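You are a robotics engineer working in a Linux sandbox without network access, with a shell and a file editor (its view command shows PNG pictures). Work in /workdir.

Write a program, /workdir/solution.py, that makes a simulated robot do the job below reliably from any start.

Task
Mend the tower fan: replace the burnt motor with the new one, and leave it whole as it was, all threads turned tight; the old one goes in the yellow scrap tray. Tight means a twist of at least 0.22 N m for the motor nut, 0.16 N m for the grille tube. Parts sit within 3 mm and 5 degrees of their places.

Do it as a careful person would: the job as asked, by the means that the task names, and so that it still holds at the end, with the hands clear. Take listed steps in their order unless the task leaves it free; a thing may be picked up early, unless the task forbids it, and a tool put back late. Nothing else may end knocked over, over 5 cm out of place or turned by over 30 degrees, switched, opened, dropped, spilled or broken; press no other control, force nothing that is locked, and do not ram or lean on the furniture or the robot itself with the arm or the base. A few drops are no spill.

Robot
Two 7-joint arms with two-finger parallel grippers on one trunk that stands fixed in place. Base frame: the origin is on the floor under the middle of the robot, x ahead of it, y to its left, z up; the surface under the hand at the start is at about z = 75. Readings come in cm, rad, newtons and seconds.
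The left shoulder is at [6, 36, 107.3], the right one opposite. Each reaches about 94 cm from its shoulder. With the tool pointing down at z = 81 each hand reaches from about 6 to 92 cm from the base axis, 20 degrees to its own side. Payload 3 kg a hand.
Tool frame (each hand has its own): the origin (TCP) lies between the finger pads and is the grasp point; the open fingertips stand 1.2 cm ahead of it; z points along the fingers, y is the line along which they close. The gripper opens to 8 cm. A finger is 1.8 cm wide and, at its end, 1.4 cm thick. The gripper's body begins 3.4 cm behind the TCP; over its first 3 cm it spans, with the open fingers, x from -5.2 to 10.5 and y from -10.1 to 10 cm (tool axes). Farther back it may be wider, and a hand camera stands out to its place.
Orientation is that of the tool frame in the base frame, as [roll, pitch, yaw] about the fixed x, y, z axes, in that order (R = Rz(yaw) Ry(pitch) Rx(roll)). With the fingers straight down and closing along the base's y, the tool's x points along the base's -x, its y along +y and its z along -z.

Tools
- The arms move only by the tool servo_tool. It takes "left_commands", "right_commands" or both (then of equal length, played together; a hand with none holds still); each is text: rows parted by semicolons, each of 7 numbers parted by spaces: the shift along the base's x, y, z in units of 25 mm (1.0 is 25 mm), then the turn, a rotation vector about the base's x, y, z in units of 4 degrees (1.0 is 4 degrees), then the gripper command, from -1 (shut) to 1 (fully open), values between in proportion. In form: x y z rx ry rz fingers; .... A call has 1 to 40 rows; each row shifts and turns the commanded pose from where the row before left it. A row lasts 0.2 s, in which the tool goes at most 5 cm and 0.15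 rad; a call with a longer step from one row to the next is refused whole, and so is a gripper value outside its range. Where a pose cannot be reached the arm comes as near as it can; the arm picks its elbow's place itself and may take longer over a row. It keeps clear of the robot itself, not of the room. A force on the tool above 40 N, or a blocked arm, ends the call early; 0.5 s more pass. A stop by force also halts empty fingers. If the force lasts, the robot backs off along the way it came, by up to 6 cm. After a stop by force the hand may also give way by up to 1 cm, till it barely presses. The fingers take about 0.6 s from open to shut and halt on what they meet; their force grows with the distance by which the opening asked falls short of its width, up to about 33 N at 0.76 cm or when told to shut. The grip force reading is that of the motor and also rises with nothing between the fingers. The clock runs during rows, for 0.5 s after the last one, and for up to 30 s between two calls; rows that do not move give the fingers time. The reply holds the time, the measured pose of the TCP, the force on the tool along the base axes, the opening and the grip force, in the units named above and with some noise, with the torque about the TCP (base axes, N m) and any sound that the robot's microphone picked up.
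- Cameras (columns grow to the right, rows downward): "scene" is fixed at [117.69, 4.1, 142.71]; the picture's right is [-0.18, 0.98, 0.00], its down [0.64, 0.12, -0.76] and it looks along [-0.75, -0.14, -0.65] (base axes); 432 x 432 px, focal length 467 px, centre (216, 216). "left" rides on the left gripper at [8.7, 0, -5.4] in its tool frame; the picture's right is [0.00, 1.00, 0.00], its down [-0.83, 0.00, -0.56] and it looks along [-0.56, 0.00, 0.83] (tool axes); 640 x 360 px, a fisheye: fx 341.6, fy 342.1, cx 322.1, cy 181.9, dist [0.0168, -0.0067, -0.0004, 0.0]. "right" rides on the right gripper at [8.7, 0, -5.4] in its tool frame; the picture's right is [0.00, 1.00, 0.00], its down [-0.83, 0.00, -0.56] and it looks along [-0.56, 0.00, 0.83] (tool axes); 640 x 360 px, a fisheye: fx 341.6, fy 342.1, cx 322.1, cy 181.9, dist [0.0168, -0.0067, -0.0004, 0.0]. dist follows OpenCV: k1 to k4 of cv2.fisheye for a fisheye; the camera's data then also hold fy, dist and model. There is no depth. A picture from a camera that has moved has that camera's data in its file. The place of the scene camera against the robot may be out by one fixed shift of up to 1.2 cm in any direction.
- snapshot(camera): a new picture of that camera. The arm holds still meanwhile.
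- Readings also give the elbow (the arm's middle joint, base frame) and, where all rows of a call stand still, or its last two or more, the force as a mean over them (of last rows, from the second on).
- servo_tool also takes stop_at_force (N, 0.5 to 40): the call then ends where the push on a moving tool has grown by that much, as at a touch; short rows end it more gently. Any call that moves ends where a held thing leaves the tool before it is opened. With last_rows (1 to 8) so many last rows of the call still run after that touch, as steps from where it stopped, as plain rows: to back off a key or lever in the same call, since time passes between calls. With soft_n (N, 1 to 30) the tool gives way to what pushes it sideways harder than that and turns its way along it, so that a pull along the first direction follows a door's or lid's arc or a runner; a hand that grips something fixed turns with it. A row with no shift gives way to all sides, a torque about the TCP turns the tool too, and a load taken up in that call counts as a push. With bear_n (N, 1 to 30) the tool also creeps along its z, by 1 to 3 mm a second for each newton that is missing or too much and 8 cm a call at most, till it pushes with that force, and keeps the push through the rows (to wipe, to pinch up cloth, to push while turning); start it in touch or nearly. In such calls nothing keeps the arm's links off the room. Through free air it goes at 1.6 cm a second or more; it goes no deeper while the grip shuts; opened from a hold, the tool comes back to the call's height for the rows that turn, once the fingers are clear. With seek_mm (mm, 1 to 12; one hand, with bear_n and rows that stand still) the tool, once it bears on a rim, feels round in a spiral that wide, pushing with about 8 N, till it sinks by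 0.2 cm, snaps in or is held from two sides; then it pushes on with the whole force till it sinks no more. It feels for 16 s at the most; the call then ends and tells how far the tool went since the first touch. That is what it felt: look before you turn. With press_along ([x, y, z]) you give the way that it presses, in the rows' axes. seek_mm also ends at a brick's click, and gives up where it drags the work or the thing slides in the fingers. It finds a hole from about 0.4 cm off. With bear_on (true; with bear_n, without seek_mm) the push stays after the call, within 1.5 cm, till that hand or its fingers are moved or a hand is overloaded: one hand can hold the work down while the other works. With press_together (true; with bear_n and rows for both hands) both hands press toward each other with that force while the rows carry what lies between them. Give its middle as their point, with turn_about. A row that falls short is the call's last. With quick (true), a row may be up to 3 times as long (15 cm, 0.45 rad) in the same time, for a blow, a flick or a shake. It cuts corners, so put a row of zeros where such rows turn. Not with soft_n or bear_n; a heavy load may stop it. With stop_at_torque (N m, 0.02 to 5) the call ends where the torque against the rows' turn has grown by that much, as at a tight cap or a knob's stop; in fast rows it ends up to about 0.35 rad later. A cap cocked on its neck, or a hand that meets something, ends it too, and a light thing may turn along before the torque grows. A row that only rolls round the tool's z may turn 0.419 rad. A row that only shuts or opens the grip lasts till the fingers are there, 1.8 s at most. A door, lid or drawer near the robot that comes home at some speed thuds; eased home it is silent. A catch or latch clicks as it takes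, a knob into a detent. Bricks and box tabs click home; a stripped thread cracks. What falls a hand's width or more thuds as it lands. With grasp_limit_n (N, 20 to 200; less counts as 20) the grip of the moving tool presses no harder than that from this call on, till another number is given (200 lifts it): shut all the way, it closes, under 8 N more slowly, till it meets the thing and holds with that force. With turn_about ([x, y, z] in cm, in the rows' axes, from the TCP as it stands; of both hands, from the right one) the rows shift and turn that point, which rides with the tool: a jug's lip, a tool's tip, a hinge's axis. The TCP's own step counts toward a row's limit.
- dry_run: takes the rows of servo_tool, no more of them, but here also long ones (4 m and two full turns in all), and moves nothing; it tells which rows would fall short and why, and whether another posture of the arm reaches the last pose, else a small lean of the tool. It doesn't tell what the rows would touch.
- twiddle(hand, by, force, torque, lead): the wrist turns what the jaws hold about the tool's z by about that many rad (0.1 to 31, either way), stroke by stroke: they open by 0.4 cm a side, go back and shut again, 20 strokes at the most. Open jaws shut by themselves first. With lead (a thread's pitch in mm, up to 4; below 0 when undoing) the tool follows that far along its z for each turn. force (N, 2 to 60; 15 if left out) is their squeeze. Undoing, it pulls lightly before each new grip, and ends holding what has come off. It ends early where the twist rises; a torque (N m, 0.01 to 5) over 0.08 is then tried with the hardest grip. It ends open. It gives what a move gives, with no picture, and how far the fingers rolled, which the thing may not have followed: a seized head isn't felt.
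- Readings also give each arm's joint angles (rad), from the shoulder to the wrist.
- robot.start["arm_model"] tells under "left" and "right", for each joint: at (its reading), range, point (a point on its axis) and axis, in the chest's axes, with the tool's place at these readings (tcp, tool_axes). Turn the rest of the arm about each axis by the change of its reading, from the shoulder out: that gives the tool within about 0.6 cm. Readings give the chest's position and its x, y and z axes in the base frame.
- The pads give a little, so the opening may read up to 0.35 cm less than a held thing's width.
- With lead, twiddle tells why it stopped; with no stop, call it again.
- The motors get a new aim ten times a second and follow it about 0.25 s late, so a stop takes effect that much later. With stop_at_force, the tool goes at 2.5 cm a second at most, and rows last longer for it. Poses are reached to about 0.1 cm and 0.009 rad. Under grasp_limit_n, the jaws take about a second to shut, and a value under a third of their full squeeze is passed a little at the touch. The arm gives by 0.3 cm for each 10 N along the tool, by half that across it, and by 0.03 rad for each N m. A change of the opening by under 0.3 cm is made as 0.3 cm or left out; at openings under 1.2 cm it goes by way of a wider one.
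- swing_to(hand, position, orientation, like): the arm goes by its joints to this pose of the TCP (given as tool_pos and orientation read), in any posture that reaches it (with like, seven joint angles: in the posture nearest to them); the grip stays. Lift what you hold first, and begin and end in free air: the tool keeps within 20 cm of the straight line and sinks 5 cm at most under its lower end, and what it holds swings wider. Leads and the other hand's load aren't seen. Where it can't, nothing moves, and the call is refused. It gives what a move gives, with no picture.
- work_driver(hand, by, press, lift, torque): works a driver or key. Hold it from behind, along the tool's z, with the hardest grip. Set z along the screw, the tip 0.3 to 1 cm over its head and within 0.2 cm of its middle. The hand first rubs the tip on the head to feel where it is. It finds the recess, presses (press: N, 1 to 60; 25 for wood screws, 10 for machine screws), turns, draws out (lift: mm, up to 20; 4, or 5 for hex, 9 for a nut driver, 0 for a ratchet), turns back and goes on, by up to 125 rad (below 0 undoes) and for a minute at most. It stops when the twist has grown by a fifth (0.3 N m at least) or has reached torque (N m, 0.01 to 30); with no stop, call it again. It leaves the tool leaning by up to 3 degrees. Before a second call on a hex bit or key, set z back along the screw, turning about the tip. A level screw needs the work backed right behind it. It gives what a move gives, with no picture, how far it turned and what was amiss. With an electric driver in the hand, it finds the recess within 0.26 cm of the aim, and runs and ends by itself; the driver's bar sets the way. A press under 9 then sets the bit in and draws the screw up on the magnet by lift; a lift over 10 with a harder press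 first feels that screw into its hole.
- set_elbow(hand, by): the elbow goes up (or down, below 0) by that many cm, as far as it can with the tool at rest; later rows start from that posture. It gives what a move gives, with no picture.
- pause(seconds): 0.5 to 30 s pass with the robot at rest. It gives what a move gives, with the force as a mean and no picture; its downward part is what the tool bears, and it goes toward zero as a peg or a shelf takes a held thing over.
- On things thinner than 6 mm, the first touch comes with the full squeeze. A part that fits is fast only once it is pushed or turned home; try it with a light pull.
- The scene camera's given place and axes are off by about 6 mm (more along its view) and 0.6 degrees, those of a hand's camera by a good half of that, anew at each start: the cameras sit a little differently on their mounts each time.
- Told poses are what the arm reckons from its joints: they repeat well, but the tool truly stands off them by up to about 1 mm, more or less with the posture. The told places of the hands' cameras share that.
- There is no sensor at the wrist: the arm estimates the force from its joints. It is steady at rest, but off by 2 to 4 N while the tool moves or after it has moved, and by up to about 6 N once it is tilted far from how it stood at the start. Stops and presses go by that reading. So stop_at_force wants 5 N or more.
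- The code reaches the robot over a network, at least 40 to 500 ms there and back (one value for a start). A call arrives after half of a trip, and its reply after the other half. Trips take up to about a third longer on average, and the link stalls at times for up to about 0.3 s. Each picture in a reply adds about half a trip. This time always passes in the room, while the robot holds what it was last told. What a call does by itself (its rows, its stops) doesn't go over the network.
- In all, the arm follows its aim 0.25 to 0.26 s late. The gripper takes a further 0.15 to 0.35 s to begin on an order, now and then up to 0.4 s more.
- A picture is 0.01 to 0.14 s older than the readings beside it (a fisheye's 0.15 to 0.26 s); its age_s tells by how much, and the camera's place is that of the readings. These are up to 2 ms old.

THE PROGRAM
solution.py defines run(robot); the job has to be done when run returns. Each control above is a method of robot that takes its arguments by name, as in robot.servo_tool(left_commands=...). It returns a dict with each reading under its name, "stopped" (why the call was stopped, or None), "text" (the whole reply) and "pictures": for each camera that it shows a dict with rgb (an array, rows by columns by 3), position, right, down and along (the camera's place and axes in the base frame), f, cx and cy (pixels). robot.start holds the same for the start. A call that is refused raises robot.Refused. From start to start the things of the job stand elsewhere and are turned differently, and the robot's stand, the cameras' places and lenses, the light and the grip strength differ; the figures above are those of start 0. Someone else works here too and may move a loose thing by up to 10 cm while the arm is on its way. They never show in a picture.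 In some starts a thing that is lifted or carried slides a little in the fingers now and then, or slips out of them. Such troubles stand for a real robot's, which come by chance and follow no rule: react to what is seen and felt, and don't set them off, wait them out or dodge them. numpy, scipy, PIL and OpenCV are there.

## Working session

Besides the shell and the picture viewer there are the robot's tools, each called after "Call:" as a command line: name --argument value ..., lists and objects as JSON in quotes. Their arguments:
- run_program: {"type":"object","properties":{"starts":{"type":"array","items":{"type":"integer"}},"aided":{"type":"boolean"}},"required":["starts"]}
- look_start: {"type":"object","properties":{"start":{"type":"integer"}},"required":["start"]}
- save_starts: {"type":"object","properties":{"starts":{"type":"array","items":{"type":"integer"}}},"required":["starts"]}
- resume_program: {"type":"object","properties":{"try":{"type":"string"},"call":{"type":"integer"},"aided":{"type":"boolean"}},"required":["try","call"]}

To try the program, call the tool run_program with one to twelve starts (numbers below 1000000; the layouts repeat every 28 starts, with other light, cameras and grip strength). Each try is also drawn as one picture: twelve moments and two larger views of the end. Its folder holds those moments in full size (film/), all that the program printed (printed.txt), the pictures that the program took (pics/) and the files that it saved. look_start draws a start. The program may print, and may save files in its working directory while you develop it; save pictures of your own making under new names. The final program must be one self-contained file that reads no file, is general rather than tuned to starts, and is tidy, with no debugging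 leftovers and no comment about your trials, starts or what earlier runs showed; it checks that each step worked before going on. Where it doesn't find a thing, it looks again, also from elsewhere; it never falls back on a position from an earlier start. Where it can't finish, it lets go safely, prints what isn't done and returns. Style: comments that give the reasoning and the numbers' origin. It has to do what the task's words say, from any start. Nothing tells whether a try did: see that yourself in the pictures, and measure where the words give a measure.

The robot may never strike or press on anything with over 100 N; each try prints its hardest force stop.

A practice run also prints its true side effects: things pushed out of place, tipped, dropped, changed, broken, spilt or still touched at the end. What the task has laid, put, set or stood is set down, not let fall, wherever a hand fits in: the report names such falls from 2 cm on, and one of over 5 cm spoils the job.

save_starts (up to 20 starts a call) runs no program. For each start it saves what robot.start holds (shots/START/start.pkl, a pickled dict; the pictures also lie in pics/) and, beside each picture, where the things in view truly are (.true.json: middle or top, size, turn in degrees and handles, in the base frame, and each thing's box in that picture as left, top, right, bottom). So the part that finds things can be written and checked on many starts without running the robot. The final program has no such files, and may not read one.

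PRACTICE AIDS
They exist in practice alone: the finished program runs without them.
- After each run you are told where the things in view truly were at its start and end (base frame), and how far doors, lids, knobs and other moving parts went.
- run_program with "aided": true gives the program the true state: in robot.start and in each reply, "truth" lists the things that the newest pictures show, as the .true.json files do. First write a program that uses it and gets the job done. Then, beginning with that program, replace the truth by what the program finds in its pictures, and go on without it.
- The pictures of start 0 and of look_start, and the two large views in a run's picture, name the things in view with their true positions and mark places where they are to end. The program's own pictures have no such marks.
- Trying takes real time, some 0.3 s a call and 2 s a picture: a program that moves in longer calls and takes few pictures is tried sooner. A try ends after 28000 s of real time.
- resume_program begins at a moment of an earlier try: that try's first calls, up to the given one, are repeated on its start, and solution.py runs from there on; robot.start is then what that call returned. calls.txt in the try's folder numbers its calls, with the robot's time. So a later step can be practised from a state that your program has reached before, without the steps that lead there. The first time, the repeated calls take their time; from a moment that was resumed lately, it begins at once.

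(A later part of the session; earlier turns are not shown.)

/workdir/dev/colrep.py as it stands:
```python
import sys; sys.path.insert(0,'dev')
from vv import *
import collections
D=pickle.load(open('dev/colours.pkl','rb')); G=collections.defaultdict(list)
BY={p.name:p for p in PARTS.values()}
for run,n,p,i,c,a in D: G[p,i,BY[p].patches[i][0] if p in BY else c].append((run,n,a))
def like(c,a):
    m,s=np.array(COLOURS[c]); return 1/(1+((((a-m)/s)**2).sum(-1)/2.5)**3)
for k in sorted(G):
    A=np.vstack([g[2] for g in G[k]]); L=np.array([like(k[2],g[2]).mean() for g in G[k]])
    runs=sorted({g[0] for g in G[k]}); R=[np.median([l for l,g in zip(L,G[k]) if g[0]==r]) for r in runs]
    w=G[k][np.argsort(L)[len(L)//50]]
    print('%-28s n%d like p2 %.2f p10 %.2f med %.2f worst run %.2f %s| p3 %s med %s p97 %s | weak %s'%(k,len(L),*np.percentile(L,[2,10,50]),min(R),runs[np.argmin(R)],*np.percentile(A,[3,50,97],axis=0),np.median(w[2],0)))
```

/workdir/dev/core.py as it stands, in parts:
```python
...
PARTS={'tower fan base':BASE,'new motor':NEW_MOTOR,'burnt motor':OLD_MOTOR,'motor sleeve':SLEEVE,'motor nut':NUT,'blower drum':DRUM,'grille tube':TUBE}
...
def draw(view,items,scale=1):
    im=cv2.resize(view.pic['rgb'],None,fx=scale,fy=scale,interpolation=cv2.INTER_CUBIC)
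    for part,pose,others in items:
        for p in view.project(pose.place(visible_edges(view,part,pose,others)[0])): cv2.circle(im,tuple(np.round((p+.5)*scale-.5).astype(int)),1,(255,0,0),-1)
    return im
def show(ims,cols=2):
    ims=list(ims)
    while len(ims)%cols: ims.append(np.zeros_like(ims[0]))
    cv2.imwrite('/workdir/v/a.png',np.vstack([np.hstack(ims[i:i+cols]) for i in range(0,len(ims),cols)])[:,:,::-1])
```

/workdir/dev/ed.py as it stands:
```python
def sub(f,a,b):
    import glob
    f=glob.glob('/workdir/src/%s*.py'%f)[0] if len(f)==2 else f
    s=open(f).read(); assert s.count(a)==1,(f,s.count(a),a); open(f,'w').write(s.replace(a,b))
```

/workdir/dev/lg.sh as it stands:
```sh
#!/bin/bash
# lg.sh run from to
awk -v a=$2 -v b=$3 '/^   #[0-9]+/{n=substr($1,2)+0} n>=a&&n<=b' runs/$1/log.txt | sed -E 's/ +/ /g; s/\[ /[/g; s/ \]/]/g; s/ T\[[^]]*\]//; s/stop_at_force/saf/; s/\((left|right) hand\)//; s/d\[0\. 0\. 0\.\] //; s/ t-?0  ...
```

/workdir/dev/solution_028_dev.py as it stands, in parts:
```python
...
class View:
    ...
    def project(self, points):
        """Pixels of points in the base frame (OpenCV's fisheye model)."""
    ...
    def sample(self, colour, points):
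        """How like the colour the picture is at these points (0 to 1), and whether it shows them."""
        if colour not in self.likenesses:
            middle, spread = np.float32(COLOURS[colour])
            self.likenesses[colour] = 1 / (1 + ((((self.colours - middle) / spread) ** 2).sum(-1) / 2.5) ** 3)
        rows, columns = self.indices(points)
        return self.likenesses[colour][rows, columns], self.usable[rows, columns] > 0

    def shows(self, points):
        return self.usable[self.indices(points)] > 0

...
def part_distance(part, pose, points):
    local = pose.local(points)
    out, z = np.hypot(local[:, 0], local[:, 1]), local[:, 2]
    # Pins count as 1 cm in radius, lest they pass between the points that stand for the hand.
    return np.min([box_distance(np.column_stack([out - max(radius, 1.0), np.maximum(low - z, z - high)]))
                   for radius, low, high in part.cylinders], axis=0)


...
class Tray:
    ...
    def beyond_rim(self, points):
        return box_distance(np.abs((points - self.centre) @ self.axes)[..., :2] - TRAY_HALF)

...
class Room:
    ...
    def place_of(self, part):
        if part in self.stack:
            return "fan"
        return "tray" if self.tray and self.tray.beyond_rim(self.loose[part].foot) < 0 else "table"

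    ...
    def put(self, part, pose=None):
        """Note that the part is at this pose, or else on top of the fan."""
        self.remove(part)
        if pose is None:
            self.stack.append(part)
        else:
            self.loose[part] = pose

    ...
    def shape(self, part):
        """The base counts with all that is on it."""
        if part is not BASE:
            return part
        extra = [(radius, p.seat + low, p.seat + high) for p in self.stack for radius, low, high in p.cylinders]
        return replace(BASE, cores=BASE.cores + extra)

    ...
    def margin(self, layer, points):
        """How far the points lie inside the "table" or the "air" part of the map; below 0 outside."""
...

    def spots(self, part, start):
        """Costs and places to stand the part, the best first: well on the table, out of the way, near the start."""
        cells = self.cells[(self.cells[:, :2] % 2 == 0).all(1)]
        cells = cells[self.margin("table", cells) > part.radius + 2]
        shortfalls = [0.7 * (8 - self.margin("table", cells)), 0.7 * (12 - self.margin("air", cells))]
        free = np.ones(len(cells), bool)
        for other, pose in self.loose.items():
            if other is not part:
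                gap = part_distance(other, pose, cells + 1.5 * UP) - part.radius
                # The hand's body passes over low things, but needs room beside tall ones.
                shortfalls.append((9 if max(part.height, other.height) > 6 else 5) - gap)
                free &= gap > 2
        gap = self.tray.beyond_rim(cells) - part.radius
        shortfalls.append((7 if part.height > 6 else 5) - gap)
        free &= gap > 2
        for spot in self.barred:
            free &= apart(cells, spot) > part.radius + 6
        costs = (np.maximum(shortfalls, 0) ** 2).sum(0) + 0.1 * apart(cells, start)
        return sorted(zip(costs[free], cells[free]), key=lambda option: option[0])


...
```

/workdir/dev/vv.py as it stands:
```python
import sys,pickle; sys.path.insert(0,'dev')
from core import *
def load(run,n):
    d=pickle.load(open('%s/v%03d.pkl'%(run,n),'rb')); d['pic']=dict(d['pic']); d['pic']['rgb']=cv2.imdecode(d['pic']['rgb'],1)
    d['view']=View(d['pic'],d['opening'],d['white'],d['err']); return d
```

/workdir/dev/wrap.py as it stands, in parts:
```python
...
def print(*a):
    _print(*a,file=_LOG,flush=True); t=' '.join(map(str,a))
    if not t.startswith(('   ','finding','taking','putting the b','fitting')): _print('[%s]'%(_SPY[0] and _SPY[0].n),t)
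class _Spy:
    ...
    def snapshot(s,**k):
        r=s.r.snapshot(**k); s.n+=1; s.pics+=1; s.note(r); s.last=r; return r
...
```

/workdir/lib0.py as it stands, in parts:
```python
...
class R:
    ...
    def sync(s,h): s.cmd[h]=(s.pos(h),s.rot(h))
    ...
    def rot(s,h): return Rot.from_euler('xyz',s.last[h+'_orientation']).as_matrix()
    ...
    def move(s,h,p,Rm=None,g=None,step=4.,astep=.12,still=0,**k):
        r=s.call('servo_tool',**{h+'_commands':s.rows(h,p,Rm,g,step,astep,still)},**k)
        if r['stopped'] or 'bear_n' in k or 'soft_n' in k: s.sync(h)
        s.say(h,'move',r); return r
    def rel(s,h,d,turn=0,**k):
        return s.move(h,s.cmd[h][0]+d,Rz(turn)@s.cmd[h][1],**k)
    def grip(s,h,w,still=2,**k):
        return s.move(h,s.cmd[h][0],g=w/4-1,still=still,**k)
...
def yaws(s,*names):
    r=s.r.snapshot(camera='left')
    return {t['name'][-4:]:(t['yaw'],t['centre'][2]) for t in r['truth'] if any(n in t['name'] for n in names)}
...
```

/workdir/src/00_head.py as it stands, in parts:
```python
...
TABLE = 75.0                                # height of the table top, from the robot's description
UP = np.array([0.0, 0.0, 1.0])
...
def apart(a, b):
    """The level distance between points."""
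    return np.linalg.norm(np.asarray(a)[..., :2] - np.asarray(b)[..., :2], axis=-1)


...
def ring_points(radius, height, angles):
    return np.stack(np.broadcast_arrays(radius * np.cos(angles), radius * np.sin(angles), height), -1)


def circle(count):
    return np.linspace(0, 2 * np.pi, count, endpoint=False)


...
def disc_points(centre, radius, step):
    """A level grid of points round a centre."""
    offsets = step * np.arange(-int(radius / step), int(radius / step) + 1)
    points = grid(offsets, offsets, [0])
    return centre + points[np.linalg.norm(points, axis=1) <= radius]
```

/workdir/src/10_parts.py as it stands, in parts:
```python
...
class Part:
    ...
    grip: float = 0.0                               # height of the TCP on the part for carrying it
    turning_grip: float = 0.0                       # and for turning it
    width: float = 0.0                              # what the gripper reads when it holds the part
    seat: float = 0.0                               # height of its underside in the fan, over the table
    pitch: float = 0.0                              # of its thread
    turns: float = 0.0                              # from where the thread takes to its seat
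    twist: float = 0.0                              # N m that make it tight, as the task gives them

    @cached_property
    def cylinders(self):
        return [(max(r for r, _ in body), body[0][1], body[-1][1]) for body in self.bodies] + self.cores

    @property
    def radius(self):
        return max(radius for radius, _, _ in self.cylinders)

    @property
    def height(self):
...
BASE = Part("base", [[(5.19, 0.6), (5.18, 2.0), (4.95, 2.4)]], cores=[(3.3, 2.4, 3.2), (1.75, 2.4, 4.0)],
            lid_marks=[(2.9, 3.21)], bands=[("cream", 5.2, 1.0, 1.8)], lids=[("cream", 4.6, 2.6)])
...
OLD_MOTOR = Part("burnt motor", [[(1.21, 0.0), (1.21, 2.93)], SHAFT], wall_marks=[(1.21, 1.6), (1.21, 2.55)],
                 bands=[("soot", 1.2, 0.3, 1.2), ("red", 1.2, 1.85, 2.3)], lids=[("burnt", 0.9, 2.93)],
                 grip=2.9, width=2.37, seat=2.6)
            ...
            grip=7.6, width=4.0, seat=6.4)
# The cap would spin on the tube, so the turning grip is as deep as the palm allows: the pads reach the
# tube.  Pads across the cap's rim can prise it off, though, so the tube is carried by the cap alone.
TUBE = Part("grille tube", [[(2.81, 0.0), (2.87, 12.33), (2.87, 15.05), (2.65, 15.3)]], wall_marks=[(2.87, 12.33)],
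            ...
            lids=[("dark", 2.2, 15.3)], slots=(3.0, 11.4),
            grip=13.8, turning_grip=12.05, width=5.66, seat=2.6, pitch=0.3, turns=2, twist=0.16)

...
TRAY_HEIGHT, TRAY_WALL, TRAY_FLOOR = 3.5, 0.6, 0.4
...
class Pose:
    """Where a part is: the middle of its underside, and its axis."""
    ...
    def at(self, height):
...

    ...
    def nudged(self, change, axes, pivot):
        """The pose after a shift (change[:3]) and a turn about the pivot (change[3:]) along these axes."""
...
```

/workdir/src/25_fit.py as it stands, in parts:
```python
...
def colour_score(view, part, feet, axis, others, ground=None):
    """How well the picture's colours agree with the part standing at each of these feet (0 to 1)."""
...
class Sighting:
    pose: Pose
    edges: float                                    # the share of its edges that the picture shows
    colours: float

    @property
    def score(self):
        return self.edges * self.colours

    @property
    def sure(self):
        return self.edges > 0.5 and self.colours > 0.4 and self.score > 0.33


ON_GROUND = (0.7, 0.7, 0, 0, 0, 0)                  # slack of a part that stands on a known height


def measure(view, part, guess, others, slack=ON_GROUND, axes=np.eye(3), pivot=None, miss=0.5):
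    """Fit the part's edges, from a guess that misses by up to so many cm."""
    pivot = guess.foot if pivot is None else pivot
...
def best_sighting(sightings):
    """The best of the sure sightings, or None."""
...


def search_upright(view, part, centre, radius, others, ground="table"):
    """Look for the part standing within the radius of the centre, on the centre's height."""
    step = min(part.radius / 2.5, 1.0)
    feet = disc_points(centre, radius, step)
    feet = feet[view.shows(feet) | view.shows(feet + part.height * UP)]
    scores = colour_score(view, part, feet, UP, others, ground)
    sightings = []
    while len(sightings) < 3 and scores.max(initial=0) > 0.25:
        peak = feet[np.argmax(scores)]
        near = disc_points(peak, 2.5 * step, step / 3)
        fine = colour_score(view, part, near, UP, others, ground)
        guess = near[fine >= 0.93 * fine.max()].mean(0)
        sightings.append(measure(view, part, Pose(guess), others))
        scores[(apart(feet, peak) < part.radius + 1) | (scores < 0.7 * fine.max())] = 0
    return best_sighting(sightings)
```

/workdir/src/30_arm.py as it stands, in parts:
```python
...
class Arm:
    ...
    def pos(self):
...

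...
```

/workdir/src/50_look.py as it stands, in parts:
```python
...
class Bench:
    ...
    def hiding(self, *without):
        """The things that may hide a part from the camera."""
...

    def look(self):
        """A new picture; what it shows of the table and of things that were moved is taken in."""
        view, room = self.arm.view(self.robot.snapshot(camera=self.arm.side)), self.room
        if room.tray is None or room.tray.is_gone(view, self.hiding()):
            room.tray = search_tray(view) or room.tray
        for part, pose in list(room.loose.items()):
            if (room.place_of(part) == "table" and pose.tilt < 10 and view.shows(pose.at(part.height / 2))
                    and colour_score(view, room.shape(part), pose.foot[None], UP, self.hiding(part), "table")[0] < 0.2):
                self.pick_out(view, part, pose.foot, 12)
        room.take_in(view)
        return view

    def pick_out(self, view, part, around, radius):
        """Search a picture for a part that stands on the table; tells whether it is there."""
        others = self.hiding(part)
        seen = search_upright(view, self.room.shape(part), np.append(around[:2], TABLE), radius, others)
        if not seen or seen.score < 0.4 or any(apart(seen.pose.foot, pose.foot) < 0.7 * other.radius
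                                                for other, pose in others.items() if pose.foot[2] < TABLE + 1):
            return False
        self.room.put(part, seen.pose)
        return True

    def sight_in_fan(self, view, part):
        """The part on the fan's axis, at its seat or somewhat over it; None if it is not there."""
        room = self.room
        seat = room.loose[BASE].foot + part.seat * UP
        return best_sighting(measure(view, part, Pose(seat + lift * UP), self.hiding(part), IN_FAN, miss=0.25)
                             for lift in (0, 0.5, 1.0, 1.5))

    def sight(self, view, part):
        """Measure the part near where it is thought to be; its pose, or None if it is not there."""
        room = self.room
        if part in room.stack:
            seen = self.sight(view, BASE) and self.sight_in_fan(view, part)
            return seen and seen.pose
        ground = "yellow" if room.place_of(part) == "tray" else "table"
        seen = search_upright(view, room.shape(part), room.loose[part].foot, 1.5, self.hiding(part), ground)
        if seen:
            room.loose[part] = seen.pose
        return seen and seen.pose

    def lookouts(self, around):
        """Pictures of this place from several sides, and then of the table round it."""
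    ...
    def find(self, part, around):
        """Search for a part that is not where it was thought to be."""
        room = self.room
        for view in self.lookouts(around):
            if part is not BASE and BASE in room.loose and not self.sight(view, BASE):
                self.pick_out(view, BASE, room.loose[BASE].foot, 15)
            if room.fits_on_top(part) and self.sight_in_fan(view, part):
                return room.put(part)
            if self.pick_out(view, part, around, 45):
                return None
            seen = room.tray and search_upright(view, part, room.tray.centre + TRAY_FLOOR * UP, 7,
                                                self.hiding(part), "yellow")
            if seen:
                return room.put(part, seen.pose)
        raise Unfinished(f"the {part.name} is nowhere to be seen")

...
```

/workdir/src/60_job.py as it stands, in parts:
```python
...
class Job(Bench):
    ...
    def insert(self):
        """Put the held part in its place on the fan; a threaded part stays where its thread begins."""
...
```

```bash
cd /workdir && python3 - <<'E'
import sys; sys.path.insert(0,'dev')
from ed import sub
for a,b in [('"cream": ((0.29, -0.27, 0.3), (0.05, 0.045, 0.9))','"cream": ((0.27, -0.245, 0.3), (0.055, 0.05, 0.9))'),
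('"dark": ((0.20, -0.11, -0.5), (0.07, 0.05, 0.5))','"dark": ((0.19, -0.10, -0.6), (0.08, 0.055, 0.55))'),
('"grey": ((0.17, -0.18, 0.0), (0.05, 0.04, 0.9))','"grey": ((0.165, -0.165, -0.1), (0.06, 0.05, 0.9))'),
('"pale blue": ((-0.1, 0.25, -0.4), (0.14, 0.11, 0.9))','"pale blue": ((-0.12, 0.27, -0.35), (0.15, 0.11, 0.9))'),
('"green": ((-0.65, -0.55, -0.7)','"green": ((-0.7, -0.6, -0.75)'),
('"burnt": ((0.60, -0.80, -1.3), (0.15, 0.6, 0.65))','"burnt": ((0.56, -0.65, -1.2), (0.15, 0.55, 0.65))'),
('"soot": ((0.55, -0.85, -1.55), (0.35, 0.9, 0.55))','"soot": ((0.6, -1.05, -1.55), (0.35, 1.0, 0.6))'),
('"red": ((0.95, -0.75, -1.1), (0.28, 0.85, 0.7))','"red": ((1.0, -0.95, -1.1), (0.32, 0.95, 0.7))'),
('"orange": ((0.83, -0.97, -0.2), (0.17, 0.4, 1.0))','"orange": ((0.8, -0.85, -0.3), (0.18, 0.5, 1.0))'),
('"yellow": ((0.50, -1.45, 0.0), (0.13, 0.5, 1.0))','"yellow": ((0.52, -1.6, -0.3), (0.12, 0.62, 1.1))')]: sub('10',a,b)
E
python3 dev/colrep.py | cut -c1-100; dev/lg.sh 029_start67 308 345 200; sed -n 325,335p runs/029_start67/calls.txt | cut -c1-150; cat mk.sh; cat lib0.py | head -80
```

```text
('base', 0, 'cream')         n511 like p2 0.78 p10 0.92 med 0.99 worst run 0.91 028_start23| p3 [ 0.
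('base', 1, 'cream')         n994 like p2 0.79 p10 0.88 med 0.98 worst run 0.84 029_start76| p3 [ 0.
('blower drum', 0, 'blue')   n387 like p2 0.49 p10 0.61 med 0.91 worst run 0.79 028_start23| p3 [-0.
('blower drum', 1, 'blue')   n328 like p2 0.57 p10 0.70 med 0.88 worst run 0.67 028_start14| p3 [-0.
('blower drum', 2, 'pale blue') n261 like p2 0.55 p10 0.72 med 0.96 worst run 0.77 029_start64| p3 [
('burnt motor', 0, 'soot')   n288 like p2 0.24 p10 0.52 med 0.89 worst run 0.45 029_start82| p3 [ 0.
('burnt motor', 1, 'red')    n320 like p2 0.54 p10 0.76 med 0.91 worst run 0.82 029_start64| p3 [ 0.
('burnt motor', 2, 'burnt')  n310 like p2 0.74 p10 0.88 med 0.98 worst run 0.81 029_start56| p3 [ 0.
('grille tube', 0, 'cream')  n384 like p2 0.56 p10 0.81 med 0.98 worst run 0.84 028_start23| p3 [ 0.
('grille tube', 1, 'cream')  n337 like p2 0.60 p10 0.83 med 0.99 worst run 0.90 028_start23| p3 [ 0.
('grille tube', 2, 'dark')   n322 like p2 0.42 p10 0.62 med 0.80 worst run 0.71 029_start79| p3 [ 0.
('grille tube', 3, 'dark')   n312 like p2 0.27 p10 0.69 med 0.99 worst run 0.96 028_start9| p3 [ 0.1
('motor nut', 0, 'grey')     n381 like p2 0.41 p10 0.65 med 0.87 worst run 0.33 028_start23| p3 [ 0.
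('motor nut', 1, 'grey')     n387 like p2 0.67 p10 0.81 med 0.98 worst run 0.86 028_start10| p3 [ 0.
('motor sleeve', 0, 'orange') n317 like p2 0.65 p10 0.79 med 0.96 worst run 0.80 028_start16| p3 [ 0
('motor sleeve', 1, 'orange') n320 like p2 0.93 p10 0.98 med 1.00 worst run 0.99 028_start9| p3 [ 0.
('new motor', 0, 'green')    n346 like p2 0.76 p10 0.89 med 0.97 worst run 0.79 028_start23| p3 [-1.
('new motor', 1, 'brass')    n319 like p2 0.72 p10 0.80 med 0.91 worst run 0.80 028_start23| p3 [ 0.
('new motor', 2, 'steel')    n350 like p2 0.67 p10 0.84 med 0.98 worst run 0.84 028_start20| p3 [ 0.
('tray', 0, 'yellow')        n492 like p2 0.90 p10 0.93 med 0.96 worst run 0.93 029_start67| p3 [ 0.
 #308 642s(6) l n1 -> [73.32 6.77 89.99] y71.5 l0.0 F[1.1 -1.5 2.3] w5.63 
 #309 644s(8) l n4 -> [73.33 6.76 89.99] y71.5 l0.0 F[-2.6 -0.2 12.3] w5.63 bear_n=14 
 #310 650s(36) l n25 t-255 -> [73.34 6.77 89.84] y176.6 l0.2 F[-0.6 0.2 13.5] w5.63 bear_n=14 
 #311 652s(9) l n1 -> [73.35 6.78 89.84] y176.6 l0.1 F[0.1 -1.5 2.7] w7.46 
 #312 655s(4) l n13 d[0. 0. 1.41] t255 -> [73.25 6.82 90.47] y72.0 l0.0 F[-3.3 -1.3 1.] w7.46 
 #313 657s(2) l n3 d[0.05 0.04 -0.65] -> [73.28 6.82 89.87] y71.5 l-0.0 F[-0.4 -1.4 2.3] w7.46 
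 #314 659s(6) l n1 -> [73.32 6.82 89.87] y71.5 l-0.0 F[0.1 -3.5 2.] w5.71 
 #315 661s(9) l n4 -> [73.34 6.79 89.87] y71.5 l-0.0 F[-4.6 -2.2 14.6] w5.71 bear_n=14 
 #316 666s(22) l n21 t-210 -> [73.34 6.77 89.73] y-138.4 l-0.2 F[-5.4 -0.7 13.6] w5.71 bear_n=14 
 #317 668s(4) l n5 t-5 -> [73.36 6.78 89.72] y-143.1 l0.1 F[-8. -0.9 18.7] w5.71 bear_n=18 
 #318 669s(4) l n5 t-5 -> [73.37 6.79 89.71] y-148.2 l0.3 F[-6. 0.2 19.] w5.71 bear_n=18 
 #319 671s(3) l n5 t-5 -> [73.38 6.8 89.71] y-153.5 l0.3 F[-3.4 0.5 17.2] w5.71 bear_n=18 
 #320 673s(3) l n5 t-5 -> [73.41 6.8 89.71] y-158.2 l0.4 F[-5.1 -0.1 16.2] w5.71 bear_n=18 
 #321 675s(4) l n5 t-5 -> [73.42 6.81 89.7] y-163.2 l0.4 F[-2.9 1.8 17.6] w5.71 bear_n=18 
 #322 677s(4) l n5 t-5 -> [73.43 6.81 89.7] y-168.2 l0.3 F[-4.6 1.6 18.6] w5.71 bear_n=18 
 #323 679s(3) l n5 t-5 -> [73.45 6.82 89.69] y-173.1 l0.3 F[-4.4 0.5 16.7] w5.71 bear_n=18 
 #324 681s(3) l n5 t-5 -> [73.48 6.84 89.69] y-178.1 l0.4 F[-0.4 -0.4 18.1] w5.71 bear_n=18 
 #325 682s(3) l n5 t-5 -> [73.48 6.84 89.68] y176.9 l0.5 F[-1.3 0.4 18.2] w5.71 bear_n=18 
 #326 685s(2) l n1 -> [73.48 6.84 89.68] y176.9 l0.5 F[-0.8 -0.5 1.9] w7.49 
 #327 688s(2) l n13 d[0. 0. 1.67] t255 -> [73.33 6.84 90.37] y71.6 l-0.1 F[-0.2 0. 3.2] w7.49 
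 #328 690s(1) l n3 d[-0.03 0.02 -0.72] -> [73.33 6.86 89.64] y71.1 l-0.1 F[-2.7 -1.4 2.4] w7.49 
 #329 692s(2) l n1 -> [73.31 6.87 89.68] y71.1 l-0.1 F[-0.9 -1.6 1.1] w5.71 
 #330 694s(3) l n4 -> [73.42 6.81 89.64] y71.1 l-0.1 F[-2.2 0.6 14.2] w5.71 bear_n=14 
 #331 695s(3) l n4 -> [73.42 6.81 89.63] y71.2 l-0.1 F[-2.3 0.6 14.] w5.71 bear_n=14 
 #332 697s(3) l n5 t-5 -> [73.44 6.81 89.62] y66.5 l-0.1 F[-3.1 0.4 17.5] w5.71 bear_n=18 
 #333 699s(3) l n5 t-5 -> [73.44 6.81 89.62] y61.4 l-0.1 F[-4. 1.1 17.6] w5.71 bear_n=18 
 #334 701s(5) l n5 t-5 -> [73.45 6.82 89.6] y56.3 l-0.1 F[-4.3 0.9 18.3] w5.71 bear_n=18 
 #335 703s(3) l n5 t-5 -> [73.45 6.81 89.6] y51.7 l0.0 F[1.3 1.6 16.] w5.71 bear_n=18 
 #336 704s(4) l n5 t-5 -> [73.45 6.8 89.59] y46.3 l-0.2 F[0. 0.7 18.8] w5.71 bear_n=18 
 #337 706s(4) l n5 t-5 -> [73.45 6.81 89.59] y41.6 l-0.1 F[-0.6 0.3 17.5] w5.71 bear_n=18 
 #338 708s(4) l n5 t-5 -> [73.42 6.8 89.6] y36.6 l-0.2 F[-0.7 -0.2 17.8] w5.71 bear_n=18 
 #339 710s(4) l n5 t-5 -> [73.43 6.8 89.59] y31.5 l-0.2 F[0. 0. 19.1] w5.71 bear_n=18 
 #340 712s(3) l n5 t-5 -> [73.43 6.8 89.58] y26.7 l-0.1 F[-1.1 0.9 18.] w5.71 bear_n=18 
 #341 714s(2) l n1 -> [73.43 6.8 89.58] y26.7 l-0.1 F[-1.6 -0.2 2.8] w7.49 
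 #342 716s(1) l n4 d[0. 0. 1.67] t45 -> [73.29 6.85 90.24] y71.2 l0.1 F[-0.9 -0.7 3.1] w7.49 
 #343 717s(1) l n3 d[0.01 0.01 -0.59] -> [73.31 6.9 89.67] y71.1 l0.1 F[-0.8 -1.4 3.1] w7.49 
 #344 719s(2) l n1 -> [73.38 6.86 89.68] y71.1 l0.1 F[-0.1 -2.6 2.4] w5.71 
 #345 720s(2) l n4 -> [73.43 6.84 89.66] y71.1 l0.1 F[-1.9 -0.2 15.2] w5.71 bear_n=14 
325 682.5 s servo_tool
326 684.7 s servo_tool
327 688.3 s servo_tool
328 689.8 s servo_tool
329 691.9 s servo_tool
330 693.5 s servo_tool
331 695.2 s servo_tool
332 697.0 s servo_tool
333 698.9 s servo_tool
334 700.8 s servo_tool
335 702.7 s servo_tool
#!/bin/bash
cat /workdir/lib0.py - > /workdir/solution.py
import numpy as np, cv2, pickle, time
from scipy.spatial.transform import Rotation as Rot
np.set_printoptions(precision=2,suppress=True,linewidth=200)
def Rz(a): return Rot.from_euler('z',a).as_matrix()
def Ry(a): return Rot.from_euler('y',a).as_matrix()
DOWN=np.diag([-1.,1,-1])
def down(yaw,lean=0): return Rz(np.radians(yaw))@Ry(-np.radians(lean))@DOWN
class R:
    def __init__(s,robot):
        s.r=robot; s.last=robot.start; s.g={h:(1 if s.last[h+'_grip_width']>7.9 else -1 if s.last[h+'_gripper_force']>3 else s.last[h+'_grip_width']/4-1) for h in('left','right')}; s.n=0
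        s.cmd={}
        for h in s.g: s.sync(h)
        s.truth={}; s.note(robot.start)
    def note(s,r):
        for t in r.get('truth') or []: s.truth[t['name']]=t
    def sync(s,h): s.cmd[h]=(s.pos(h),s.rot(h))
    def pos(s,h): return np.array(s.last[h+'_tool_pos'])
    def rot(s,h): return Rot.from_euler('xyz',s.last[h+'_orientation']).as_matrix()
    def call(s,name,**k):
        r=getattr(s.r,name)(**k)
        if 'left_tool_pos' in r: s.last=r
        s.note(r)
        return r
    def do(s,name,hand,**k):
        r=s.call(name,hand=hand,**k); s.sync(hand); s.say(hand,name,r); return r
    def rows(s,h,p,Rm=None,g=None,step=4.,astep=.12,still=0):
        if g is not None: s.g[h]=g
        p0,R0=s.cmd[h]
        if Rm is None: Rm=R0
        d=np.array(p,float)-p0
        w=Rot.from_matrix(Rm@R0.T).as_rotvec()
        n=int(max(1,np.ceil(np.linalg.norm(d)/step),np.ceil(np.linalg.norm(w)/astep)))
        s.cmd[h]=(np.array(p,float),Rm)
        row=' '.join('%.5f'%v for v in [*(d/n/2.5),*(np.degrees(w)/n/4),s.g[h]])
        return ';'.join([row]*n+['0 0 0 0 0 0 %.4f'%s.g[h]]*still)
    def move(s,h,p,Rm=None,g=None,step=4.,astep=.12,still=0,**k):
        r=s.call('servo_tool',**{h+'_commands':s.rows(h,p,Rm,g,step,astep,still)},**k)
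        if r['stopped'] or 'bear_n' in k or 'soft_n' in k: s.sync(h)
        s.say(h,'move',r); return r
    def rel(s,h,d,turn=0,**k):
        return s.move(h,s.cmd[h][0]+d,Rz(turn)@s.cmd[h][1],**k)
    def grip(s,h,w,still=2,**k):
        return s.move(h,s.cmd[h][0],g=w/4-1,still=still,**k)
    def say(s,h,what,r):
        ex={k:v for k,v in r.items() if not k.startswith(('left','right','chest','text','pict','time','stop','truth'))}
        tail=[l for l in r['text'].split('\n') if not l.startswith(('left_','right_','chest','time','stops so')) and 'joints allow' not in l]
        print('%5.1f'%r['time'],what,h[0],r[h+'_tool_pos'],'yaw %.0f'%np.degrees(np.arctan2(-s.rot(h)[0,1],s.rot(h)[1,1])),'F',r[h+'_ft_force'],'T',r[h+'_ft_torque'],'w',r[h+'_grip_width'],r[h+'_gripper_force'],'|'.join(tail))
    def snap(s,cam,name,show=False):
        r=s.r.snapshot(camera=cam); s.note(r)
        p=r['pictures'][cam]
        pickle.dump(dict(pic=p,truth=r.get('truth'),state={k:v for k,v in s.last.items() if k not in('pictures',)}),open(name+'.pkl','wb'))
        cv2.imwrite(name+'.png',p['rgb'][:,:,::-1])
        if show:
            for t in r.get('truth') or []:
                if 'leaflet' not in t['name'] and 'tray' not in t['name']: print('     ',t['name'],t.get('centre'),t['size'],t['yaw'],t.get('tilt'),t.get('foot_top_z'))
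        return r
def campose(c,target,up=(0,0,1)):
    a=np.array(target,float)-c; a/=np.linalg.norm(a)
    rt=np.cross(a,up); rt/=np.linalg.norm(rt); dn=np.cross(a,rt)
    Cw=np.stack([rt,dn,a],1)
    Ct=np.array([[0,1,0],[-.8268,0,-.5625],[-.5625,0,.8268]]).T
    Rm=Rot.from_matrix(Cw@Ct.T).as_matrix()
    return np.array(c)-Rm@[8.7,0,-5.4],Rm
def brief(s,cam='left',name='x'):
    r=s.snap(cam,name)
    print('      ','; '.join('%s %s y%s t%s'%(t['name'].replace('tower fan ',''),t.get('centre'),t['yaw'],t.get('tilt')) for t in r.get('truth') or [] if 'leaflet' not in t['name'] and 'tray' not in t['name']))
def side(head,tilt):
    h,t=np.radians([head,tilt])
    z=np.array([np.cos(h)*np.cos(t),np.sin(h)*np.cos(t),-np.sin(t)]); x=np.array([np.cos(h)*np.sin(t),np.sin(h)*np.sin(t),np.cos(t)])
    return np.stack([x,np.cross(z,x),z],1)
def eul(Rm): return [float(v) for v in Rot.from_matrix(Rm).as_euler('xyz')]
def tr(s,*names,name='x',cam='left'):
    r=s.snap(cam,name)
    print('      ','; '.join('%s %s y%s t%s'%(t['name'].replace('tower fan ',''),t.get('centre'),t['yaw'],t.get('tilt')) for t in r.get('truth') or [] if any(n in t['name'] for n in names)))
def yaws(s,*names):
    r=s.r.snapshot(camera='left')
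    return {t['name'][-4:]:(t['yaw'],t['centre'][2]) for t in r['truth'] if any(n in t['name'] for n in names)}
def curve(s,n,bear,da,*names):
    say=s.say; s.say=lambda *a:None
    for i in range(n):
```

```bash
cd /workdir && sed -n 80,120p lib0.py; ./mk.sh <<'E'
def run(robot):
    s=R(robot); h='left'
    def yw(): return np.degrees(np.arctan2(-s.rot(h)[0,1],s.rot(h)[1,1]))
    def st(tag):
        print('   ',tag,yaws(s,'base','tube','cap'))
    st('start')
    s.move(h,[73.3,6.8,90.6],step=.5,still=1)
    for k in range(1):
        for i in range(3): s.rel(h,np.zeros(3),np.radians(85),astep=.38,still=1)
    s.move(h,[73.3,6.8,89.2],step=.1,stop_at_force=5,still=1)
    s.grip(h,0,still=0)
    s.rel(h,np.zeros(3),0,still=4,bear_n=14)
    s.rel(h,np.zeros(3),np.radians(-105),astep=.2,still=3,bear_n=14)
    s.rel(h,np.zeros(3),np.radians(-105),astep=.2,still=3,bear_n=14)
    st('run down')
    for i in range(5):
        s.rel(h,np.zeros(3),np.radians(-5),astep=.05,still=3,bear_n=18)
    st('wound')
    s.grip(h,7.5,still=0)
    st('open')
E
```

```text
    for i in range(n):
        r=s.rel('left',[0,0,0],turn=da,astep=.04,bear_n=bear,still=3)
        print(i,r['left_tool_pos'],'%.0f'%np.degrees(np.arctan2(-s.rot('left')[0,1],s.rot('left')[1,1])),r['left_ft_force'],r['left_ft_torque'][2],r['left_grip_width'],r.get('heard',''),yaws(s,*names))
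    s.say=say
```

Call:
resume_program --try "029_start67" --call 311 --aided true

```text
start 67: the program ran to its end; ended at 685 s after 19 calls; force stops 0; side effects: tf cap is still touched; picture: runs/030_start67/film.png
truly, at the start (base frame, cm): tower fan base middle [72.9, 6.4, 77.0], turned -121.0 degrees; new motor middle [60.0, -0.1, 77.4], turned 125.0 degrees; blower drum middle [72.9, 6.4, 86.5], turned -121.0 degrees; grille tube middle [72.9, 6.4, 84.2], turned -121.0 degrees; top cap middle [72.9, 6.4, 91.5], turned -121.0 degrees; yellow scrap tray top [68.3, -12.5, 75.4], turned -102.0 degrees; yellow scrap tray middle [68.3, -12.5, 76.7], turned -102.0 degrees
truly, at the end (base frame, cm): tower fan base middle [73.3, 6.7, 77.0], turned -151.0 degrees; blower drum middle [73.3, 6.8, 86.5], turned -141.0 degrees; grille tube middle [73.3, 6.7, 84.2], turned -5.0 degrees; top cap middle [73.3, 6.7, 91.5], turned -4.0 degrees; burnt motor middle [66.8, -12.1, 77.8], turned -103.0 degrees; yellow scrap tray top [68.3, -12.5, 75.4], turned -102.0 degrees; yellow scrap tray middle [68.3, -12.5, 76.7], turned -102.0 degrees; tower fan leaflet middle [104.3, -5.2, 88.3], turned -73.0 degrees
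    start {'base': (-130.0, 77.0), 'tube': (-132.0, 84.4), ' cap': (-130.0, 91.7)}
653.8 move l [73.26, 6.79, 89.87] yaw 177 F [0.2, -1.7, 2.2] T [0.19, -0.14, -0.12] w 7.46 0.0 
655.8 move l [73.21, 6.76, 89.9] yaw -98 F [-0.7, -0.8, 2.4] T [0.06, -0.07, -0.05] w 7.46 0.1 
657.6 move l [73.24, 6.8, 89.91] yaw -13 F [-1.3, -1.3, 2.6] T [0.19, -0.26, -0.16] w 7.46 0.0 
659.4 move l [73.24, 6.75, 89.86] yaw 72 F [-2.5, -2.0, 2.7] T [0.2, -0.36, -0.1] w 7.46 0.1 
661.7 move l [73.25, 6.77, 89.61] yaw 71 F [-1.3, -0.5, 3.4] T [0.06, -0.21, -0.07] w 7.46 0.1 stopped in row 7 (left hand): the force on the tool changed by as much as was asked; the commanded pose now lies on the row's line, as far along as the tool got
663.6 move l [73.29, 6.76, 89.61] yaw 71 F [0.5, -1.5, 2.7] T [0.11, -0.12, -0.06] w 5.67 25.8 
665.5 move l [73.29, 6.76, 89.58] yaw 71 F [-0.1, -0.7, 14.7] T [0.23, 0.07, -0.09] w 5.67 25.2 
668.9 move l [73.32, 6.76, 89.52] yaw -33 F [-0.6, 0.6, 13.6] T [0.11, -0.07, 0.02] w 5.67 25.0 
672.4 move l [73.36, 6.71, 89.46] yaw -138 F [-1.1, -1.3, 14.8] T [0.24, 0.09, 0.18] w 5.67 25.4 
    run down {'base': (-131.0, 77.0), 'tube': (18.0, 84.2), ' cap': (21.0, 91.5)}
674.8 move l [73.36, 6.73, 89.45] yaw -142 F [-0.7, -0.1, 18.4] T [0.14, 0.24, 0.62] w 5.67 25.3 
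676.6 move l [73.37, 6.72, 89.45] yaw -147 F [-0.7, -0.9, 18.8] T [0.18, 0.15, 0.54] w 5.67 25.6 
678.5 move l [73.35, 6.72, 89.45] yaw -152 F [-2.1, -2.5, 19.1] T [0.32, 0.05, 0.36] w 5.67 24.9 
680.4 move l [73.3, 6.72, 89.44] yaw -157 F [-4.2, 0.4, 17.9] T [0.18, -0.09, 0.53] w 5.67 25.4 
682.3 move l [73.33, 6.8, 89.46] yaw -162 F [-3.7, -0.6, 18.4] T [0.31, 0.11, 0.41] w 5.67 25.3 
    wound {'base': (-151.0, 77.0), 'tube': (-5.0, 84.2), ' cap': (-4.0, 91.5)}
684.5 move l [73.32, 6.81, 89.49] yaw -162 F [-1.6, -1.1, 2.9] T [0.23, -0.18, -0.04] w 7.46 0.0 
    open {'base': (-151.0, 77.0), 'tube': (-5.0, 84.2), ' cap': (-4.0, 91.5)}
```

```bash
cd /workdir && ./mk.sh <<'E'
def run(robot):
    s=R(robot); h='left'; say=s.say; s.say=lambda *a:None
    def yw(): return np.degrees(np.arctan2(-s.rot(h)[0,1],s.rot(h)[1,1]))
    def st():
        y=yaws(s,'base','tube','cap'); w=lambda a:(a+180)%360-180
        return y['base'][0],w(y['tube'][0]-y['base'][0]),w(y[' cap'][0]-y['tube'][0]),w(yw()-y['tube'][0])
    def centre():
        return np.array(s.r.snapshot(camera='left')['truth'][[t['name'] for t in s.r.snapshot(camera='left')['truth']].index('tower fan base')]['centre'][:2])
    def regrip(turn):
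        s.grip(h,7.5,still=0); s.rel(h,np.array([0,0,1.6]),step=.5,still=1); s.sync(h)
        n=int(abs(turn)//85)+1
        for i in range(n): s.rel(h,np.zeros(3),np.radians(turn/n),astep=.38,still=1)
        c=centre(); s.move(h,[c[0],c[1],89.2],step=.2,stop_at_force=5,still=1); z=s.pos(h)[2]
        s.grip(h,0,still=0); s.rel(h,np.zeros(3),0,still=4,bear_n=14); return z
    def tz(): return s.last[h+'_ft_torque'][2]
    regrip(255)
    s.rel(h,np.zeros(3),np.radians(-105),astep=.2,still=3,bear_n=14)
    s.rel(h,np.zeros(3),np.radians(-105),astep=.2,still=3,bear_n=14)
    print('run down',st(),tz())
    for k in range(9):
        z=regrip(19 if k else 120); t=[tz()]; a=st()
        for i in range(3): s.rel(h,np.zeros(3),np.radians(-5),astep=.05,still=3,bear_n=18); t.append(tz())
        print(k,'touch %.2f z %.2f w %.2f'%(z,s.pos(h)[2],s.last[h+'_grip_width']),t,np.round(a),np.round(st()))
    z=regrip(-30)
    for i in range(10):
        s.rel(h,np.zeros(3),np.radians(2),astep=.05,still=4,bear_n=25); print('undo',tz(),np.round(st()))
    s.grip(h,7.5,still=0)
E
```

```text
(no output)
```

Call:
resume_program --try "029_start67" --call 311 --aided true

```text
start 67: the program ran to its end; ended at 885 s after 161 calls; force stops 0; side effects: tf cap is still touched; picture: runs/031_start67/film.png
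truly, at the start (base frame, cm): tower fan base middle [72.9, 6.4, 77.0], turned -121.0 degrees; new motor middle [60.0, -0.1, 77.4], turned 125.0 degrees; blower drum middle [72.9, 6.4, 86.5], turned -121.0 degrees; grille tube middle [72.9, 6.4, 84.2], turned -121.0 degrees; top cap middle [72.9, 6.4, 91.5], turned -121.0 degrees; yellow scrap tray top [68.3, -12.5, 75.4], turned -102.0 degrees; yellow scrap tray middle [68.3, -12.5, 76.7], turned -102.0 degrees
truly, at the end (base frame, cm): tower fan base middle [74.9, 5.5, 77.0], turned 121.0 degrees; blower drum middle [74.9, 5.5, 86.5], turned 131.0 degrees; motor nut middle [74.9, 5.5, 79.6], turned -38.0 degrees; grille tube middle [74.9, 5.5, 84.2], turned -76.0 degrees; top cap middle [74.9, 5.5, 91.5], turned -84.0 degrees; burnt motor middle [66.8, -12.1, 77.8], turned -103.0 degrees; yellow scrap tray top [68.3, -12.5, 75.4], turned -102.0 degrees; yellow scrap tray middle [68.3, -12.5, 76.7], turned -102.0 degrees; tower fan leaflet middle [104.3, -5.2, 88.3], turned -73.0 degrees
run down (-133.0, 151.0, 3.0, np.float64(-155.887364363952)) 0.18
0 touch 89.46 z 89.43 w 5.60 [0.0, 0.2, 0.63, 0.55] [-133.  151.    3.  -36.] [-142.  146.    3.  -36.]
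1 touch 89.42 z 89.41 w 5.63 [0.02, 0.28, 0.54, 0.4] [-142.  146.    3.  -19.] [-155.  146.    2.  -19.]
2 touch 89.44 z 89.41 w 5.63 [-0.1, 0.24, 0.47, 0.48] [-155.  146.    2.   -2.] [-167.  146.    0.   -3.]
3 touch 89.43 z 89.42 w 5.56 [-0.03, 0.31, 0.65, 0.6] [-167.  146.    1.   15.] [-178.  146.   -3.   12.]
4 touch 89.46 z 89.43 w 5.63 [-0.06, 0.43, 0.4, 0.52] [-178.  146.   -3.   30.] [169. 146.  -3.  29.]
5 touch 89.43 z 89.42 w 5.67 [-0.15, 0.24, 0.35, 0.46] [169. 146.  -4.  47.] [158. 146.  -6.  44.]
6 touch 89.44 z 89.42 w 5.63 [-0.01, 0.52, 0.57, 0.4] [158. 146.  -6.  61.] [146. 146.  -8.  59.]
7 touch 89.42 z 89.40 w 5.56 [-0.15, 0.41, 0.41, 0.52] [146. 146.  -9.  77.] [132. 146.  -8.  78.]
8 touch 89.42 z 89.41 w 5.63 [-0.11, 0.23, 0.61, 0.58] [132. 146.  -8.  96.] [119. 146.  -9.  95.]
undo -0.33 [120. 146.  -9.  64.]
undo -0.3 [120. 148.  -8.  64.]
undo -0.23 [120. 150.  -9.  64.]
undo -0.26 [120. 152.  -8.  64.]
undo -0.3 [120. 154.  -9.  64.]
undo -0.28 [121. 155.  -9.  64.]
undo -0.29 [121. 157.  -9.  64.]
undo -0.28 [121. 159.  -9.  64.]
undo -0.24 [121. 161.  -9.  64.]
undo -0.24 [121. 163.  -8.  64.]
```

```bash
cd /workdir && cp -r src dev/src_029 && python3 - <<'E'
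import sys; sys.path.insert(0,'dev')
from ed import sub
# ---------------- parts
sub('10','''# The cap would spin on the tube, so the turning grip is as deep as the palm allows: the pads reach the
# tube.  Pads across the cap's rim can prise it off, though, so the tube is carried by the cap alone.''',
'''# The cap spins on the tube at 0.1 to 0.2 N m, and the pads get past its rim only when the palm lies on it.
# So the turning grip aims 0.5 cm deeper than that and ends at the touch.  The tube is carried by its cap.''')
sub('10','turning_grip=12.05','turning_grip=11.35')
sub('10','''    @cached_property
    def patches(self):''','''    def half_height(self, upward):
        """Half of its upright size when its axis has this upward share: 1 standing, 0 lying."""
        return self.height / 2 * abs(upward) + self.radius * np.sqrt(max(1 - upward ** 2, 0))

    def foot_over(self, spot, axis):
        """Its foot when it rests with this axis and its middle is over this spot on the ground."""
        return spot + self.half_height(axis[2]) * UP - self.height / 2 * axis

    def lowest(self, pose):
        """The point under its middle at the height of its lowest point."""
        return pose.at(self.height / 2) - self.half_height(pose.axis[2]) * UP

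    @cached_property
    def patches(self):''')
sub('10','''    @property
    def tilt(self):
        return np.degrees(np.arccos(np.clip(self.axis[2], -1, 1)))
''','''    @property
    def fallen(self):
        return self.axis[2] < 0.7

    @property
    def heading(self):
        return np.degrees(np.arctan2(self.axis[1], self.axis[0]))
''')
# ---------------- fit
a=open('src/25_fit.py').read()
i=a.index('def search_upright')
a=a[:i]+'''STANDING, LYING = [UP], list(ring_points(1, 0, circle(24)))


def search(view, part, centre, radius, others, ground="table", axes=STANDING):
    """Look for the part within the radius of the centre: on the centre's height, with one of these axes."""
    step = min(part.radius / 2.5, 1.0)
    spots = disc_points(centre, radius, step)
    if axes is LYING:
        likeness, shown = view.sample(ground, spots + part.radius * UP)
        spots = spots[shown & (likeness < 0.5) & (view.sample("floor", spots)[0] < 0.5)]
    else:
        spots = spots[view.shows(spots) | view.shows(spots + part.height * UP)]

    def rate(places, axis):
        return colour_score(view, part, part.foot_over(places, axis), axis, others, ground)

    scores, sightings = np.array([rate(spots, axis) for axis in axes]), []
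    slack = (0.7, 0.7, 0, 0, 0, 10 * (axes is LYING))
    while len(sightings) < 2 + len(axes) and scores.max(initial=0) > 0.25:
        which, where = np.unravel_index(np.argmax(scores), scores.shape)
        axis, near = axes[which], disc_points(spots[where], 2.5 * step, step / 3)
        fine = rate(near, axis)
        guess = Pose(part.foot_over(near[fine >= 0.93 * fine.max()].mean(0), axis), axis)
        sightings.append(measure(view, part, guess, others, slack, pivot=guess.at(part.height / 2)))
        scores[which, apart(spots, spots[where]) < part.radius + 1] = 0
        scores[scores < 0.7 * fine.max()] = 0
    return best_sighting(sightings)


'''
a=a.replace('''ON_GROUND = (0.7, 0.7, 0, 0, 0, 0)                  # slack of a part that stands on a known height


def measure(view, part, guess, others, slack=ON_GROUND, axes=np.eye(3), pivot=None, miss=0.5):
    """Fit the part's edges, from a guess that misses by up to so many cm."""''','''def measure(view, part, guess, others, slack, axes=np.eye(3), pivot=None, miss=0.5):
    """Fit the part's edges, from a guess that misses by up to so many cm.  The slack is as for Pose.nudged."""''')
open('src/25_fit.py','w').write(a)
# ---------------- room
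sub('40','''    def spots(self, part, start):
        """Costs and places to stand the part, the best first: well on the table, out of the way, near the start."""
        cells = self.cells[(self.cells[:, :2] % 2 == 0).all(1)]
        cells = cells[self.margin("table", cells) > part.radius + 2]''','''    def spots(self, part, start, size):
        """Costs and places for a part that needs this radius: best are those out of the way and near the start."""
        cells = self.cells[(self.cells[:, :2] % 2 == 0).all(1)]
        cells = cells[self.margin("table", cells) > size + 2]''')
sub('40','gap = part_distance(other, pose, cells + 1.5 * UP) - part.radius','gap = part_distance(other, pose, cells + 1.5 * UP) - size')
sub('40','gap = self.tray.beyond_rim(cells) - part.radius','gap = self.tray.beyond_rim(cells) - size')
sub('40','free &= apart(cells, spot) > part.radius + 6','free &= apart(cells, spot) > size + 6')
# ---------------- look
sub('50','''pose.tilt < 10 and view''','''not pose.fallen and view''')
a=open('src/50_look.py').read()
i=a.index('    def pick_out'); j=a.index('    def sight_in_fan')
a=a[:i]+'''    def pick_out(self, view, part, around, radius, ways=(STANDING,)):
        """Search a picture for a part that is on the table in one of these ways; tells whether it is there."""
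        others, centre = self.hiding(part), np.append(around[:2], TABLE)
        seen = best_sighting(search(view, self.room.shape(part), centre, radius, others, "table", way) for way in ways)
        if not seen or seen.score < 0.4 or any(apart(seen.pose.foot, pose.foot) < 0.7 * other.radius
                                                for other, pose in others.items() if pose.foot[2] < TABLE + 1):
            return False
        self.room.put(part, seen.pose)
        return True

'''+a[j:]
open('src/50_look.py','w').write(a)
sub('50','''        ground = "yellow" if room.place_of(part) == "tray" else "table"
        seen = search_upright(view, room.shape(part), room.loose[part].foot, 1.5, self.hiding(part), ground)
''','''        pose, ground = room.loose[part], "yellow" if room.place_of(part) == "tray" else "table"
        seen = search(view, room.shape(part), part.lowest(pose), 1.5, self.hiding(part), ground,
                      LYING if pose.fallen else STANDING)
''')
sub('50','''        room = self.room
        for view in self.lookouts(around):
            if part is not BASE''','''        room, ways = self.room, (STANDING,) if part is BASE else (STANDING, LYING)
        for view in self.lookouts(around):
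            if part is not BASE''')
sub('50','''            if self.pick_out(view, part, around, 45):
                return None
            seen = room.tray and search_upright(view, part, room.tray.centre + TRAY_FLOOR * UP, 7,
                                                self.hiding(part), "yellow")
''','''            if self.pick_out(view, part, around, 45, ways):
                return None
            seen = room.tray and best_sighting(search(view, part, room.tray.centre + TRAY_FLOOR * UP, 7,
                                                      self.hiding(part), "yellow", way) for way in ways)
''')
E
cat > dev/t10.py <<'E'
import sys; sys.path.insert(0,'dev')
from vv import *
BY={p.name:p for p in PARTS.values()}
ims=[]
for n in (152,154,156,158,160,162,164):
    d=load('runs/029_start56',n); v=d['view']
    others={BY[k]:Pose(*q) for k,q in d['loose'].items() if k!='burnt motor'}
    t=time.time(); s=search(v,OLD_MOTOR,np.array([66,-10,75.]),45,others,'table',LYING); t=time.time()-t
    u=search(v,OLD_MOTOR,np.array([66,-10,75.]),45,others)
    print(n,'%.1fs'%t,s and (s.pose.at(2.4),round(s.pose.heading),round(s.edges,2),round(s.colours,2)),u and (u.pose.foot,u.edges,u.colours))
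    if s:
        c=v.project(s.pose.at(2.4)).astype(int)*4; im=np.pad(draw(v,[(OLD_MOTOR,s.pose,others)],4),((150,150),(150,150),(0,0))); ims.append(im[c[1]:c[1]+300,c[0]:c[0]+300])
show(ims,4)
E
python3 dev/t10.py
```

```text
152 14.0s (array([66.42, -5.21, 76.21]), 119, np.float32(0.94), np.float64(0.75)) None
154 7.2s (array([66.44, -5.18, 76.21]), 120, np.float32(0.9), np.float64(0.72)) None
156 11.4s (array([66.47, -5.12, 76.21]), 120, np.float32(0.98), np.float64(0.72)) None
158 4.4s None None
160 4.5s (array([66.25, -5.11, 76.21]), 120, np.float32(1.0), np.float64(0.85)) None
162 7.3s (array([66.32, -5.26, 76.21]), 119, np.float32(0.96), np.float64(0.67)) None
164 17.9s (array([66.61, -5.35, 76.21]), 119, np.float32(0.92), np.float64(0.68)) None
```

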